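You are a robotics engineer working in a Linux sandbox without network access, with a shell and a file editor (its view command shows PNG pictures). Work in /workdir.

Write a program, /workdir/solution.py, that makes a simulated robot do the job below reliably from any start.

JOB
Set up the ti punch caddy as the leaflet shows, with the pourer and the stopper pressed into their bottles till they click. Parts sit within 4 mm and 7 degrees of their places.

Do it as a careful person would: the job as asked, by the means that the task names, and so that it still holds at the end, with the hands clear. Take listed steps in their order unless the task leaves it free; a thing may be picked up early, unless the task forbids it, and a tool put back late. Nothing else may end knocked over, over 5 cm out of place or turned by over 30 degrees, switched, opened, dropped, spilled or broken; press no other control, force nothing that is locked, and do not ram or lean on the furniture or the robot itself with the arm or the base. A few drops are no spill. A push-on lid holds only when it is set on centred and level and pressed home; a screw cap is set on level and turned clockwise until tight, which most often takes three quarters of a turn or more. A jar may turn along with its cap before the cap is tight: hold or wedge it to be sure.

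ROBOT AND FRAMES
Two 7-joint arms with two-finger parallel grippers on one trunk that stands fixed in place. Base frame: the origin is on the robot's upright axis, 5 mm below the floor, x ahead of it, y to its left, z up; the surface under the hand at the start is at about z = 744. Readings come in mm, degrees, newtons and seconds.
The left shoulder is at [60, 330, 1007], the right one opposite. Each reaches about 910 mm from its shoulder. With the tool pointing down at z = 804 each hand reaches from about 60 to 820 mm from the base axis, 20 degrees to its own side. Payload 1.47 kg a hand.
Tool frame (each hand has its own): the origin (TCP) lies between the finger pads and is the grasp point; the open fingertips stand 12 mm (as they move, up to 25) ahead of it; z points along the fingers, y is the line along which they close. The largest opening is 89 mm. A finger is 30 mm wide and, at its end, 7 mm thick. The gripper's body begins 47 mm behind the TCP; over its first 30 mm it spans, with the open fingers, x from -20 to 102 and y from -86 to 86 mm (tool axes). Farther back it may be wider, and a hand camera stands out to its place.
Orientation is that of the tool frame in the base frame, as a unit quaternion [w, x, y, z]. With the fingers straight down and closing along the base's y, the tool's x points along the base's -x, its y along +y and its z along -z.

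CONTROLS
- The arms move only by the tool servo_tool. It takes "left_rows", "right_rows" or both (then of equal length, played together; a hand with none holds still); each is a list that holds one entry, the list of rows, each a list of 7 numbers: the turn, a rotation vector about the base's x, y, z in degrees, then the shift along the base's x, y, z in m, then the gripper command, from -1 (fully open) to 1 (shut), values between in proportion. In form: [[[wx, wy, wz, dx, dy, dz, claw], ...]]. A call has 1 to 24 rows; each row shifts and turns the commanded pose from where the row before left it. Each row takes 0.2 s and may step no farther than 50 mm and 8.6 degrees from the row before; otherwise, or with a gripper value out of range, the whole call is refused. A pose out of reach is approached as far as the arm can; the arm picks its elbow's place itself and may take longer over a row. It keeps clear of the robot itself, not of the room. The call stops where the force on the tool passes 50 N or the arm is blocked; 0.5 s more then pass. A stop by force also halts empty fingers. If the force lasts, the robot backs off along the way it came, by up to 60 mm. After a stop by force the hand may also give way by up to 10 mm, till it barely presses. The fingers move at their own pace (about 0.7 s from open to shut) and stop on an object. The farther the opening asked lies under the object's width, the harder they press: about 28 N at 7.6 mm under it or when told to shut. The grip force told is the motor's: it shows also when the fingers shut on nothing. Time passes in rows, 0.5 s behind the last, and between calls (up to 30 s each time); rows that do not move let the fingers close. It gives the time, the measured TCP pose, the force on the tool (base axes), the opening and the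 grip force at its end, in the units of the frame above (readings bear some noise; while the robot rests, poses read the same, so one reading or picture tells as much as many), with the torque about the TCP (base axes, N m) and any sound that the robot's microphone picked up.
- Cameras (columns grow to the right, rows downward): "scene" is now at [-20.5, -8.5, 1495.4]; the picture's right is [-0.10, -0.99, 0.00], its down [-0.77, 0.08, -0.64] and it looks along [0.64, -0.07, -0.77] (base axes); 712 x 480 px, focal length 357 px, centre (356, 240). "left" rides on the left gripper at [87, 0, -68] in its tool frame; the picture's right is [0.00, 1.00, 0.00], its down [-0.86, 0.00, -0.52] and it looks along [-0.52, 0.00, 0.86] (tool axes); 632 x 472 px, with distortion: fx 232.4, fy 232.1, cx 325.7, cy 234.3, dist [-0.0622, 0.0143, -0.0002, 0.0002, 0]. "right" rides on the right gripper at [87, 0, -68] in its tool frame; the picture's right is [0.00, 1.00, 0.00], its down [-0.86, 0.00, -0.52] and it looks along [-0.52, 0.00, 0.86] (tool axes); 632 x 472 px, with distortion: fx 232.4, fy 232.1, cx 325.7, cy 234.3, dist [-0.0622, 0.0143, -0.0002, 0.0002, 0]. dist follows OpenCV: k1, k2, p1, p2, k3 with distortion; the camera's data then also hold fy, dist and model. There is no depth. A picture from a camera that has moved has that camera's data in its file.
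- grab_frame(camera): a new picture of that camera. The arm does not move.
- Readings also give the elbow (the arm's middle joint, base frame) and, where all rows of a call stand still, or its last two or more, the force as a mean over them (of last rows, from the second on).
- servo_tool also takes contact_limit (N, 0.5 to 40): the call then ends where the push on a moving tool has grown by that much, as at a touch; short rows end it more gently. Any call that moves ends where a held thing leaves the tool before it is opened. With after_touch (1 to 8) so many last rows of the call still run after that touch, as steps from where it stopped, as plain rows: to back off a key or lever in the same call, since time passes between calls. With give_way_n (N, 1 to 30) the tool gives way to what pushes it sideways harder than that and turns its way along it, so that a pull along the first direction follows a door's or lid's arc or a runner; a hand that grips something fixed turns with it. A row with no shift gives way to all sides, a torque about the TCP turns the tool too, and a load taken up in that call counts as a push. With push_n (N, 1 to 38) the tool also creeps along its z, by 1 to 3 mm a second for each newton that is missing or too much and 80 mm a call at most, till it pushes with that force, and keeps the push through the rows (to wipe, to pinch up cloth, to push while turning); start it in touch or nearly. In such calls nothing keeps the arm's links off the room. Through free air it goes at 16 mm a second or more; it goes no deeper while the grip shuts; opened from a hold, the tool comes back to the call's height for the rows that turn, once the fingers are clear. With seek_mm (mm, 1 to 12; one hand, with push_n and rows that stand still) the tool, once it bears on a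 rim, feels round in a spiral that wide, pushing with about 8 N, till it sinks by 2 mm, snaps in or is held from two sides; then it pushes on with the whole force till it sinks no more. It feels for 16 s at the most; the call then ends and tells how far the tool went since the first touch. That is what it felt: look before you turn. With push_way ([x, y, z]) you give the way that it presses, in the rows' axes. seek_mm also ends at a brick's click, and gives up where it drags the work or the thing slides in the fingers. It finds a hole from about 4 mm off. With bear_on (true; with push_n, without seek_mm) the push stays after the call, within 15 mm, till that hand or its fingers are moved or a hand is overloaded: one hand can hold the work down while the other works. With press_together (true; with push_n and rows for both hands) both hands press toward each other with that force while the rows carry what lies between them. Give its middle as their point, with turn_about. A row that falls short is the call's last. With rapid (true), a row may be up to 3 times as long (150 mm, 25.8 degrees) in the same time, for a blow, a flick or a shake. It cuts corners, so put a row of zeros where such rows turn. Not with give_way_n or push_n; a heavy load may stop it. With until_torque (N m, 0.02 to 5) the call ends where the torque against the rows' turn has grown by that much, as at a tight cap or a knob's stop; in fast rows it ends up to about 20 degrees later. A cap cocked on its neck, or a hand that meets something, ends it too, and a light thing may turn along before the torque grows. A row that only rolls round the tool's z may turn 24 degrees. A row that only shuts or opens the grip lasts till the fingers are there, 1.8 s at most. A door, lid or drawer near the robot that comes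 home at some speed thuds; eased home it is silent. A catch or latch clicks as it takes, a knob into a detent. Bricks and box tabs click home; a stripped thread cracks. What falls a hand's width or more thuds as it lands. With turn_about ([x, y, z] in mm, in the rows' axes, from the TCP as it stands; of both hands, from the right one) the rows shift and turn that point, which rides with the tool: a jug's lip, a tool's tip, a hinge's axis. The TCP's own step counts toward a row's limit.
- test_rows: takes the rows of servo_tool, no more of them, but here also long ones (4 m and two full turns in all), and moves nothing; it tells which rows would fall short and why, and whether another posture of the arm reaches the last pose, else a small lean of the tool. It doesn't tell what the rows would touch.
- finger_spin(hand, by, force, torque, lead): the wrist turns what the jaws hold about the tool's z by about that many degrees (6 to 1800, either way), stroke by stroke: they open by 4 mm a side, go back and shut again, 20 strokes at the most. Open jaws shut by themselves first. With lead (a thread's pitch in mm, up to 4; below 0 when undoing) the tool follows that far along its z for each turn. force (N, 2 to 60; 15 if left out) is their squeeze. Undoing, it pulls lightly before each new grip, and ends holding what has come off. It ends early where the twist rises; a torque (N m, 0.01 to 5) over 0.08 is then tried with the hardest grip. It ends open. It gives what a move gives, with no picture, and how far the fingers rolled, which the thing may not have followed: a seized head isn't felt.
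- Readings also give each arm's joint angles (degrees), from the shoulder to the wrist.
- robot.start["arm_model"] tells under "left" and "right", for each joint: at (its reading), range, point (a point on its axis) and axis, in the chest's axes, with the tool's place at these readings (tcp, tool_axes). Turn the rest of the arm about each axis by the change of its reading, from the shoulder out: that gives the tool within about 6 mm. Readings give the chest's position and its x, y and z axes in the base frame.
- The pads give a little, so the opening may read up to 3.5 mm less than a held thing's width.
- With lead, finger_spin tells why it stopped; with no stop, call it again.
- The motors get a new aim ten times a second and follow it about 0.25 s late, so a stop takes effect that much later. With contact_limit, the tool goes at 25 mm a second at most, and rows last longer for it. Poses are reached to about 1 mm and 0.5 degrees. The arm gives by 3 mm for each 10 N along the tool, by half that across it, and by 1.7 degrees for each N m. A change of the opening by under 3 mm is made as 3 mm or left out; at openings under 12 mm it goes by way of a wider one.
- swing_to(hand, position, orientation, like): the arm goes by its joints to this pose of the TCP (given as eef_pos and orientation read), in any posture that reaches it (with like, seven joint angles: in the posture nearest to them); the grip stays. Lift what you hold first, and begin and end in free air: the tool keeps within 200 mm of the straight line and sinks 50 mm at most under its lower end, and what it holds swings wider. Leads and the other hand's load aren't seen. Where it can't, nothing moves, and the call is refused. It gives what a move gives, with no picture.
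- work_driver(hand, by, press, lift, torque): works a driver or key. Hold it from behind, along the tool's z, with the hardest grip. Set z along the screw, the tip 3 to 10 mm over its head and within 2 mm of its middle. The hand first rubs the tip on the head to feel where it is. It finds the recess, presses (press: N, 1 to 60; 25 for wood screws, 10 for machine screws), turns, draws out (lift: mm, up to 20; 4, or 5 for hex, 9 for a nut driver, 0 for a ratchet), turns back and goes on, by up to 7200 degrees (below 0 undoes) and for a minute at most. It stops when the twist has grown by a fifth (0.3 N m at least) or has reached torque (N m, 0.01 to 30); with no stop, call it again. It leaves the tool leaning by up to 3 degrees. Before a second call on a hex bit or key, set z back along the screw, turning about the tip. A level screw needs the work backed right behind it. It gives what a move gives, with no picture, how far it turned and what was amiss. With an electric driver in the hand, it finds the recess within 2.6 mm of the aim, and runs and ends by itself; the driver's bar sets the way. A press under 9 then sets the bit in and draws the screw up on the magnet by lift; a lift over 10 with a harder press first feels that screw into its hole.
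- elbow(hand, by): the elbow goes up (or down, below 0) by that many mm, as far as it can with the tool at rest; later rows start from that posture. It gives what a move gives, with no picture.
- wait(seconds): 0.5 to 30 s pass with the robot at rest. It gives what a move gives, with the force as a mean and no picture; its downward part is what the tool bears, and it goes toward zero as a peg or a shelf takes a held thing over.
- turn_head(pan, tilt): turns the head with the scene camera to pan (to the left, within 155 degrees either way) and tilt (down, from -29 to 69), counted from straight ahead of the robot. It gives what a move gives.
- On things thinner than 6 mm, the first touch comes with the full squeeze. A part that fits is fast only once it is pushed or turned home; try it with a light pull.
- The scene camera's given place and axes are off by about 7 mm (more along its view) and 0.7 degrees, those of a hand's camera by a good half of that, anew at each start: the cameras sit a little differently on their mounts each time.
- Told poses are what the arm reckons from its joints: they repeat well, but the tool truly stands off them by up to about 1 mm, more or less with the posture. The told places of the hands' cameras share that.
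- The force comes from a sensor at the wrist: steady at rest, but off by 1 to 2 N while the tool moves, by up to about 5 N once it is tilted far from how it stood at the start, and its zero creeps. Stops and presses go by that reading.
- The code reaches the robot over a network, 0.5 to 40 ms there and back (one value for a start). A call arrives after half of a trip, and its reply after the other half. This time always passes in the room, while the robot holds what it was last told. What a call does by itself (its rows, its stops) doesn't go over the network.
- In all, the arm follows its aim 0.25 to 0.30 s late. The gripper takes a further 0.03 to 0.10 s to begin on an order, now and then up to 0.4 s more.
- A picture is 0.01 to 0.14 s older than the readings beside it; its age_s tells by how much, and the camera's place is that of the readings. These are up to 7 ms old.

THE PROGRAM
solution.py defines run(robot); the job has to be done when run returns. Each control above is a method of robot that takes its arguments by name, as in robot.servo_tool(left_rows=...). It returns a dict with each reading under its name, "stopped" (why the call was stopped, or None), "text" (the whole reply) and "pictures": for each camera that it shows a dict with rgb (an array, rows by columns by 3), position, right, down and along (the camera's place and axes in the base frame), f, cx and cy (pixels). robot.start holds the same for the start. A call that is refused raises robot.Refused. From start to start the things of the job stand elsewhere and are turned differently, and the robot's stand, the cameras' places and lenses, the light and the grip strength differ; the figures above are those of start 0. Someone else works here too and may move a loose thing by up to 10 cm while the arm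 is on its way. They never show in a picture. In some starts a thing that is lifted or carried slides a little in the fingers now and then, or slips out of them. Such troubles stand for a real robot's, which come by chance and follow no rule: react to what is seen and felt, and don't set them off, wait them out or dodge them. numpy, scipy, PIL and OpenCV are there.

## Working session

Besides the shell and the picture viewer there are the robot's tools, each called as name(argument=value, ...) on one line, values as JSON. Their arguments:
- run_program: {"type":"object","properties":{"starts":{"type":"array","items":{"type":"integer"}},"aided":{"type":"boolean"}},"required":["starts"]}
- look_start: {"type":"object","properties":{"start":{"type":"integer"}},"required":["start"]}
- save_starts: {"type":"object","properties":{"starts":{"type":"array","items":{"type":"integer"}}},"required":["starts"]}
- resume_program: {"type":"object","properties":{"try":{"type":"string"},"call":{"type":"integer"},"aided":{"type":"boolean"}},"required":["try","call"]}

Start 0 reads:
time: 0.0
left_eef_pos: [421.2, 191.0, 1084.0]
left_orientation: [0.0, 0.0, 1.0, 0.0]
left_ft_force: [0.0, 0.0, 0.0]
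left_wrist_torque: [0.0, 0.0, 0.0]
left_gripper_width: 89.0
left_gripper_force: 0.1
left_joint angles: [72.6, -25.1, -40.7, 115.2, -16.1, 84.5, -143.9]
left_elbow: [65.9, 423.8, 1289.0]
right_eef_pos: [496.5, -227.3, 1007.6]
right_orientation: [0.001, -0.001, 1.0, 0.0]
right_ft_force: [0.0, 0.0, 0.0]
right_wrist_torque: [0.0, 0.0, 0.0]
right_gripper_width: 89.0
right_gripper_force: 0.0
right_joint angles: [99.4, -28.3, -73.3, 114.8, -28.0, 75.7, -144.3]
right_elbow: [130.0, -446.1, 1272.2]
chest position: [0.1, -0.0, 1007.2]
chest axes: [[1.0, 0.0, 0.0], [0.0, 1.0, 0.0], [0.0, 0.0, 1.0]]
head pan, tilt: [-6.0, 50.3]
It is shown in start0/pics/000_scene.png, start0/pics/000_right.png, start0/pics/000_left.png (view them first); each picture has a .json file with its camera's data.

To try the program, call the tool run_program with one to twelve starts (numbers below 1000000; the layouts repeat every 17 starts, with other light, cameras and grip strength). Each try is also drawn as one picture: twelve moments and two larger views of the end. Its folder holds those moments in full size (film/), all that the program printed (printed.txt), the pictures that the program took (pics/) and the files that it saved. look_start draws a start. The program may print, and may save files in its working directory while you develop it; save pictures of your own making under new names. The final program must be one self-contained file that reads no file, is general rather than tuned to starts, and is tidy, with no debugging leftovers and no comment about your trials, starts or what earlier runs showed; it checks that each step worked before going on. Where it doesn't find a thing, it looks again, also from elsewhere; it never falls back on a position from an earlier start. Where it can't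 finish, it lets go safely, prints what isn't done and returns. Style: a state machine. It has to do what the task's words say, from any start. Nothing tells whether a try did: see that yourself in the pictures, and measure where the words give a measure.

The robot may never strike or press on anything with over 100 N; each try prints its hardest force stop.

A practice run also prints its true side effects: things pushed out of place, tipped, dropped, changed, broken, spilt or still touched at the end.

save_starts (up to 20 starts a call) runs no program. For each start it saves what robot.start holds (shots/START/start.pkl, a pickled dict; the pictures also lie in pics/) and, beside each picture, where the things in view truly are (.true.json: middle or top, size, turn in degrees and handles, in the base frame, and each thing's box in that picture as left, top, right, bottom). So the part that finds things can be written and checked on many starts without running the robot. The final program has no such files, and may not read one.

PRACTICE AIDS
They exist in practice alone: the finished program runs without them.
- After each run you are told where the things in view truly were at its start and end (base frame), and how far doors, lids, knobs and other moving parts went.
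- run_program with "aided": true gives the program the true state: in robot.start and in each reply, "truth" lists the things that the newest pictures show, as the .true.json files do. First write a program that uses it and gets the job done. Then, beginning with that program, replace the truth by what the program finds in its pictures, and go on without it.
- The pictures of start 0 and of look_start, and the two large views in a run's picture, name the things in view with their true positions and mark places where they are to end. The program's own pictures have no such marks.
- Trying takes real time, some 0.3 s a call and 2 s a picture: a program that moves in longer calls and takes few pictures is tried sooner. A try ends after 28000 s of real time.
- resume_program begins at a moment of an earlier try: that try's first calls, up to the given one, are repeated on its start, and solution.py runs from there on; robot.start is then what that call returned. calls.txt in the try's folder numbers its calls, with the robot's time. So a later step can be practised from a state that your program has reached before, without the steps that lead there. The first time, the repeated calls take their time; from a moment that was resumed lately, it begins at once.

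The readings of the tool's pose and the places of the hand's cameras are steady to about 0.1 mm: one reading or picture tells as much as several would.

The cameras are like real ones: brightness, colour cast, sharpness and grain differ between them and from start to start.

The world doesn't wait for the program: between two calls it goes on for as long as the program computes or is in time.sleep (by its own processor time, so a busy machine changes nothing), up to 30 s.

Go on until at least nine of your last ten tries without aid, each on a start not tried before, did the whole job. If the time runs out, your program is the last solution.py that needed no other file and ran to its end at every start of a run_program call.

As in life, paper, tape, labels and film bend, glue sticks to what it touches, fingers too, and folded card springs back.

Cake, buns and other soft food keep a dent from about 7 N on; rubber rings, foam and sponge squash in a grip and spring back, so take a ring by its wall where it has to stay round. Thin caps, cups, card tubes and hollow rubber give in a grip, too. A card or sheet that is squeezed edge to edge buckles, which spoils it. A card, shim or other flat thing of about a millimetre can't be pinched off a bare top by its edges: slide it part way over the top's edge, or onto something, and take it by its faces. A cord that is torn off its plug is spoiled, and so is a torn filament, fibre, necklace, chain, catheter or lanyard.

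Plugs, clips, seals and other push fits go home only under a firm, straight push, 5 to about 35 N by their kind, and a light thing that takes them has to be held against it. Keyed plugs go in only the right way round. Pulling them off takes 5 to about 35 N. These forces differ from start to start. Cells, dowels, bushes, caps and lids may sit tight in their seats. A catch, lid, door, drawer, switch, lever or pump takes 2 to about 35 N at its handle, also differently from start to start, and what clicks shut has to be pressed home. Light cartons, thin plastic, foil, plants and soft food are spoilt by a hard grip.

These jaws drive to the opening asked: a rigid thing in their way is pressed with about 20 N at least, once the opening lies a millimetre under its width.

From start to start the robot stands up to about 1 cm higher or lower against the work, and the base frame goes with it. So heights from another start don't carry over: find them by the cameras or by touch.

```bash
cd /workdir; ls -laR . | head -50; cat start0/pics/*.json; nproc; free -g; python3 -c "import cv2, scipy, numpy; print(cv2.__version__, scipy.__version__, numpy.__version__)"
```

```text
.:
total 16
drwxr-xr-x  4 agent agent 4096 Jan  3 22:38 .
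drwxr-xr-x 22 root  root  4096 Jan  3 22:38 ..
drwxr-xr-x  2 agent agent 4096 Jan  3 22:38 pics
drwxr-xr-x  3 agent agent 4096 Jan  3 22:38 start0

./pics:
total 8
drwxr-xr-x 2 agent agent 4096 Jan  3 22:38 .
drwxr-xr-x 4 agent agent 4096 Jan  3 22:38 ..

./start0:
total 12
drwxr-xr-x 3 agent agent 4096 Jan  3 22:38 .
drwxr-xr-x 4 agent agent 4096 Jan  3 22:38 ..
drwxr-xr-x 2 agent agent 4096 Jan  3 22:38 pics

./start0/pics:
total 1364
drwxr-xr-x 2 agent agent   4096 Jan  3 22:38 .
drwxr-xr-x 3 agent agent   4096 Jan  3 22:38 ..
-rw-r--r-- 1 agent agent    270 Jan  1  1970 000_left.json
-rw-r--r-- 1 agent agent 436000 Jan  1  1970 000_left.png
-rw-r--r-- 1 agent agent    273 Jan  1  1970 000_right.json
-rw-r--r-- 1 agent agent 445437 Jan  1  1970 000_right.png
-rw-r--r-- 1 agent agent    196 Jan  1  1970 000_scene.json
-rw-r--r-- 1 agent agent 490078 Jan  1  1970 000_scene.png
{"position": [333.3, 191.5, 1152.4], "right": [-0.0001, 1.0, -0.0009], "down": [0.856, 0.0005, 0.517], "along": [0.517, -0.0007, -0.856], "f": 232.4, "cx": 325.7, "cy": 234.3, "fy": 232.1, "dist": [-0.0622, 0.0143, -0.0002, 0.0002, 0], "model": "radial", "age_s": 0.033}{"position": [409.4, -226.8, 1076.6], "right": [-0.0015, 1.0, -0.0001], "down": [0.8552, 0.0014, 0.5183], "along": [0.5183, 0.0007, -0.8552], "f": 232.4, "cx": 325.7, "cy": 234.3, "fy": 232.1, "dist": [-0.0622, 0.0143, -0.0002, 0.0002, 0], "model": "radial", "age_s": 0.04}{"position": [-20.5, -8.5, 1495.4], "right": [-0.1041, -0.9946, 0.0], "down": [-0.7653, 0.0801, -0.6387], "along": [0.6352, -0.0665, -0.7695], "f": 357.1, "cx": 356.0, "cy": 240.0, "age_s": 0.038}2
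               total        used        free      shared  buff/cache   available
Mem:               3           0           3           0           0           3
Swap:              0           0           0
4.12.0 1.16.1 2.3.5
```

View /workdir/start0/pics/000_scene.png

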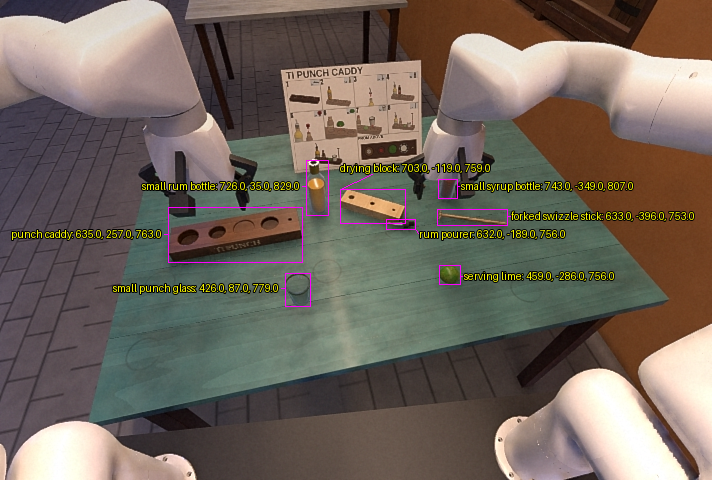

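View /workdir/start0/pics/000_right.png

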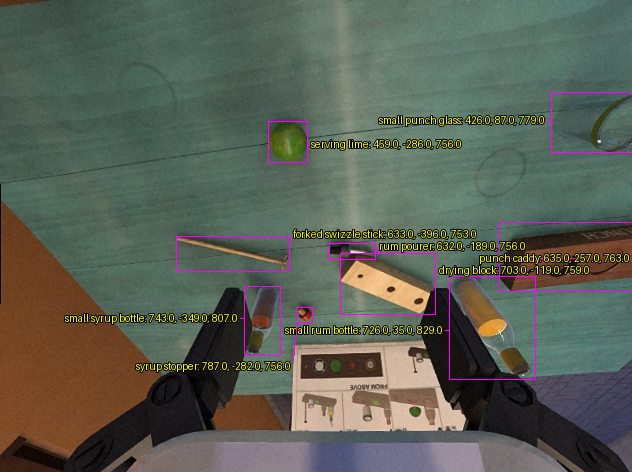

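View /workdir/start0/pics/000_left.png

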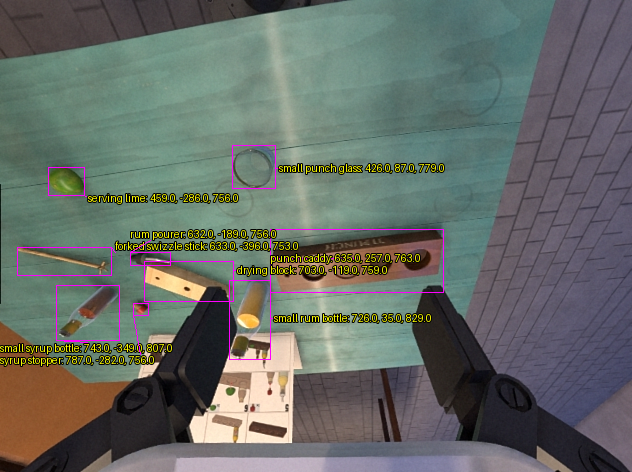

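save_starts(starts=[0,1,2,3,4,5,6,7,8,9,10,11,12,13,14,15,16])

```text
shots/0: start.pkl, pics/000_scene.true.json, pics/000_right.true.json, pics/000_left.true.json
shots/1: start.pkl, pics/000_scene.true.json, pics/000_right.true.json, pics/000_left.true.json
shots/2: start.pkl, pics/000_scene.true.json, pics/000_right.true.json, pics/000_left.true.json
shots/3: start.pkl, pics/000_scene.true.json, pics/000_right.true.json, pics/000_left.true.json
shots/4: start.pkl, pics/000_scene.true.json, pics/000_right.true.json, pics/000_left.true.json
shots/5: start.pkl, pics/000_scene.true.json, pics/000_right.true.json, pics/000_left.true.json
shots/6: start.pkl, pics/000_scene.true.json, pics/000_right.true.json, pics/000_left.true.json
shots/7: start.pkl, pics/000_scene.true.json, pics/000_right.true.json, pics/000_left.true.json
shots/8: start.pkl, pics/000_scene.true.json, pics/000_right.true.json, pics/000_left.true.json
shots/9: start.pkl, pics/000_scene.true.json, pics/000_right.true.json, pics/000_left.true.json
shots/10: start.pkl, pics/000_scene.true.json, pics/000_right.true.json, pics/000_left.true.json
shots/11: start.pkl, pics/000_scene.true.json, pics/000_right.true.json, pics/000_left.true.json
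shots/12: start.pkl, pics/000_scene.true.json, pics/000_right.true.json, pics/000_left.true.json
shots/13: start.pkl, pics/000_scene.true.json, pics/000_right.true.json, pics/000_left.true.json
shots/14: start.pkl, pics/000_scene.true.json, pics/000_right.true.json, pics/000_left.true.json
shots/15: start.pkl, pics/000_scene.true.json, pics/000_right.true.json, pics/000_left.true.json
shots/16: start.pkl, pics/000_scene.true.json, pics/000_right.true.json, pics/000_left.true.json
```

look_start(start=1)

```text
time: 0.0
left_eef_pos: [424.0, 442.4, 1074.3]
left_orientation: [-0.001, 0.001, 1.0, 0.0]
left_ft_force: [0.0, 0.0, 0.0]
left_wrist_torque: [0.0, 0.0, 0.0]
left_gripper_width: 88.7
left_gripper_force: 0.1
left_joint angles: [-51.8, -22.0, 28.2, 118.2, 10.3, 81.6, 153.0]
left_elbow: [38.2, 261.9, 1296.0]
right_eef_pos: [385.7, 67.1, 1093.8]
right_orientation: [0.0, 0.0, 1.0, 0.0]
right_ft_force: [0.0, 0.0, 0.0]
right_wrist_torque: [0.0, 0.0, 0.0]
right_gripper_width: 88.7
right_gripper_force: 0.0
right_joint angles: [45.5, 7.5, 5.6, 87.1, -0.7, 85.5, -128.8]
right_elbow: [119.1, -262.0, 1291.0]
chest position: [0.1, -0.2, 1007.0]
chest axes: [[1.0, -0.0004, 0.0], [0.0004, 1.0, 0.0], [0.0, 0.0, 1.0]]
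pictures: runs/002_start1/pics/000_scene.png, runs/002_start1/pics/000_right.png, runs/002_start1/pics/000_left.png
```

```bash
cd /workdir; cat shots/0/pics/000_scene.true.json; echo; cat shots/0/pics/000_left.true.json; echo; python3 -c "
import pickle
d=pickle.load(open('shots/0/start.pkl','rb'))
for k,v in d.items():
    if k!='pictures': print(k,':',v)
print({k:(v if k!='rgb' else v.shape) for k,v in d['pictures']['left'].items()})
"; python3 -c "
from PIL import Image
for g in range(3):
    im=Image.new('RGB',(712*2,480*3))
    for i in range(6):
        s=g*6+i
        if s<17: im.paste(Image.open(f'shots/{s}/pics/000_scene.png'),((i%2)*712,(i//2)*480))
    im.save(f'/tmp/m{g}.png')
"; pip list 2>/dev/null; which gcc g++ cc
```

```text
{"time_s": 0.0, "things": [{"name": "punch caddy", "centre": [635.0, 257.0, 763.0], "size": [336.0, 90.0, 38.0], "yaw": -82.0, "tilt": 0, "foot_top_z": [744.0, 782.0], "box": [168, 207, 302, 262]}, {"name": "small rum bottle", "centre": [726.0, 35.0, 829.0], "size": [52.0, 52.0, 170.0], "yaw": 84.0, "tilt": 0, "foot_top_z": [744.0, 914.0], "box": [306, 160, 328, 215]}, {"name": "small syrup bottle", "centre": [743.0, -349.0, 807.0], "size": [42.0, 42.0, 125.0], "yaw": 85.0, "tilt": 0, "foot_top_z": [744.0, 869.0], "box": [438, 179, 457, 198]}, {"name": "serving lime", "centre": [459.0, -286.0, 756.0], "size": [52.0, 52.0, 24.0], "yaw": 174.0, "tilt": 0, "foot_top_z": [744.0, 768.0], "box": [439, 265, 460, 284]}, {"name": "small punch glass", "centre": [426.0, 87.0, 779.0], "size": [56.0, 56.0, 70.0], "yaw": -135.0, "tilt": 0, "foot_top_z": [744.0, 815.0], "box": [285, 273, 310, 306]}, {"name": "forked swizzle stick", "centre": [633.0, -396.0, 753.0], "size": [30.0, 31.0, 194.0], "yaw": 77.0, "tilt": 87, "foot_top_z": [732.0, 773.0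], "box": [437, 209, 507, 225]}, {"name": "rum pourer", "centre": [632.0, -189.0, 756.0], "size": [28.0, 26.0, 80.0], "yaw": 176.0, "tilt": 90, "foot_top_z": [738.0, 775.0], "box": [386, 219, 415, 229]}, {"name": "syrup stopper", "centre": [787.0, -282.0, 756.0], "size": [24.0, 24.0, 29.0], "yaw": -145.0, "tilt": 90, "foot_top_z": [744.0, 768.0]}, {"name": "drying block", "centre": [703.0, -119.0, 759.0], "size": [180.0, 52.0, 30.0], "yaw": -119.0, "tilt": 0, "foot_top_z": [744.0, 774.0], "box": [340, 189, 405, 223]}]}
{"time_s": 0.0, "things": [{"name": "punch caddy", "centre": [635.0, 257.0, 763.0], "size": [336.0, 90.0, 38.0], "yaw": -82.0, "tilt": 0, "foot_top_z": [744.0, 782.0], "box": [270, 229, 443, 292]}, {"name": "small rum bottle", "centre": [726.0, 35.0, 829.0], "size": [52.0, 52.0, 170.0], "yaw": 84.0, "tilt": 0, "foot_top_z": [744.0, 914.0], "box": [229, 280, 270, 359]}, {"name": "small syrup bottle", "centre": [743.0, -349.0, 807.0], "size": [42.0, 42.0, 125.0], "yaw": 85.0, "tilt": 0, "foot_top_z": [744.0, 869.0], "box": [56, 285, 119, 340]}, {"name": "serving lime", "centre": [459.0, -286.0, 756.0], "size": [52.0, 52.0, 24.0], "yaw": 174.0, "tilt": 0, "foot_top_z": [744.0, 768.0], "box": [48, 167, 84, 195]}, {"name": "small punch glass", "centre": [426.0, 87.0, 779.0], "size": [56.0, 56.0, 70.0], "yaw": -135.0, "tilt": 0, "foot_top_z": [744.0, 815.0], "box": [232, 145, 275, 188]}, {"name": "forked swizzle stick", "centre": [633.0, -396.0, 753.0], "size": [30.0, 31.0, 194.0], "yaw": 77.0, "tilt": 87, "foot_top_z": [732.0, 773.0], "box": [17, 247, 111, 275]}, {"name": "rum pourer", "centre": [632.0, -189.0, 756.0], "size": [28.0, 26.0, 80.0], "yaw": 176.0, "tilt": 90, "foot_top_z": [738.0, 775.0], "box": [130, 252, 170, 265]}, {"name": "syrup stopper", "centre":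 [787.0, -282.0, 756.0], "size": [24.0, 24.0, 29.0], "yaw": -145.0, "tilt": 90, "foot_top_z": [744.0, 768.0], "box": [133, 303, 148, 315]}, {"name": "drying block", "centre": [703.0, -119.0, 759.0], "size": [180.0, 52.0, 30.0], "yaw": -119.0, "tilt": 0, "foot_top_z": [744.0, 774.0], "box": [144, 261, 233, 301]}]}
stopped : None
text : time: 0.0
left_eef_pos: [421.2, 191.0, 1084.0]
left_orientation: [0.0, 0.0, 1.0, 0.0]
left_ft_force: [0.0, 0.0, 0.0]
left_wrist_torque: [0.0, 0.0, 0.0]
left_gripper_width: 89.0
left_gripper_force: 0.1
left_joint angles: [72.6, -25.1, -40.7, 115.2, -16.1, 84.5, -143.9]
left_elbow: [65.9, 423.8, 1289.0]
right_eef_pos: [496.5, -227.3, 1007.6]
right_orientation: [0.001, -0.001, 1.0, 0.0]
right_ft_force: [0.0, 0.0, 0.0]
right_wrist_torque: [0.0, 0.0, 0.0]
right_gripper_width: 89.0
right_gripper_force: 0.0
right_joint angles: [99.4, -28.3, -73.3, 114.8, -28.0, 75.7, -144.3]
right_elbow: [130.0, -446.1, 1272.2]
chest position: [0.1, -0.0, 1007.2]
chest axes: [[1.0, 0.0, 0.0], [0.0, 1.0, 0.0], [0.0, 0.0, 1.0]]
head pan, tilt: [-6.0, 50.3]
time : 0.0
left_eef_pos : [421.2, 191.0, 1084.0]
left_orientation : [0.0, 0.0, 1.0, 0.0]
left_ft_force : [0.0, 0.0, 0.0]
left_wrist_torque : [0.0, 0.0, 0.0]
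left_gripper_width : 89.0
left_gripper_force : 0.1
left_joint angles : [72.6, -25.1, -40.7, 115.2, -16.1, 84.5, -143.9]
left_elbow : [65.9, 423.8, 1289.0]
right_eef_pos : [496.5, -227.3, 1007.6]
right_orientation : [0.001, -0.001, 1.0, 0.0]
right_ft_force : [0.0, 0.0, 0.0]
right_wrist_torque : [0.0, 0.0, 0.0]
right_gripper_width : 89.0
right_gripper_force : 0.0
right_joint angles : [99.4, -28.3, -73.3, 114.8, -28.0, 75.7, -144.3]
right_elbow : [130.0, -446.1, 1272.2]
chest position : [0.1, -0.0, 1007.2]
chest axes : [[1.0, 0.0, 0.0], [0.0, 1.0, 0.0], [0.0, 0.0, 1.0]]
head pan, tilt : [-6.0, 50.3]
arm_model : {'left': {'at': [72.55, -25.05, -40.74, 115.19, -16.09, 84.5, -143.85], 'range': [[-175.0, 175.0], [-116.0, 118.0], [-175.0, 175.0], [-3.0, 181.0], [-175.0, 175.0], [-95.0, 178.0], [-175.0, 175.0]], 'point': [[60.0, 330.0, 0.0], [60.0, 330.0, 0.0], [22.8, 448.4, 265.4], [66.3, 424.3, 282.3], [360.0, 236.2, 323.8], [360.0, 236.2, 323.8], [421.3, 191.3, 226.8]], 'axis': [[0.0, 0.0, -1.0], [0.954, 0.2998, 0.0], [0.127, -0.404, -0.9059], [0.5456, 0.7912, -0.2764], [-0.8036, 0.5874, 0.0952], [0.5901, 0.8073, -0.0005], [-0.0002, 0.0008, 1.0]], 'slides': [False, False, False, False, False, False, False], 'tcp': [421.4, 191.2, 77.0], 'tool_axes': [[-1.0, 0.0003, -0.0002], [0.0003, 1.0, -0.0008], [0.0002, -0.0008, -1.0]]}, 'right': {'at': [99.4, -28.31, -73.25, 114.85, -27.99, 75.69, -144.34], 'range': [[-175.0, 175.0], [-116.0, 118.0], [-175.0, 175.0], [-3.0, 181.0], [-175.0, 175.0], [-95.0, 178.0], [-175.0, 175.0]], 'point': [[60.0, -330.0, 0.0], [60.0, -330.0, 0.0], [82.7, -467.1, 258.0], [130.1, -445.7, 265.1], [434.6, -271.7, 247.3], [434.6, -271.7, 247.3], [496.4, -227.3, 150.3]], 'axis': [[0.0, 0.0, 1.0], [-0.9866, -0.1634, 0.0], [0.0775, -0.4679, 0.8804], [-0.422, 0.7847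, 0.4541], [0.7871, 0.5657, -0.246], [-0.5838, 0.8119, -0.0009], [0.0016, 0.0001, -1.0]], 'slides': [False, False, False, False, False, False, False], 'tcp': [496.7, -227.3, 0.6], 'tool_axes': [[-1.0, -0.001, -0.0016], [-0.001, 1.0, 0.0], [0.0016, 0.0001, -1.0]]}}
{'position': array([ 333.3,  191.5, 1152.4]), 'right': array([-1.e-04,  1.e+00, -9.e-04]), 'down': array([8.56e-01, 5.00e-04, 5.17e-01]), 'along': array([ 5.17e-01, -7.00e-04, -8.56e-01]), 'f': 232.4, 'cx': 325.7, 'cy': 234.3, 'fy': 232.1, 'dist': array([-0.0622,  0.0143, -0.0002,  0.0002,  0.    ]), 'model': 'radial', 'age_s': 0.033, 'rgb': (472, 632, 3)}which: no gcc in (/usr/local/sbin:/usr/local/bin:/usr/sbin:/usr/bin:/sbin:/bin)
which: no g++ in (/usr/local/sbin:/usr/local/bin:/usr/sbin:/usr/bin:/sbin:/bin)
which: no cc in (/usr/local/sbin:/usr/local/bin:/usr/sbin:/usr/bin:/sbin:/bin)
```

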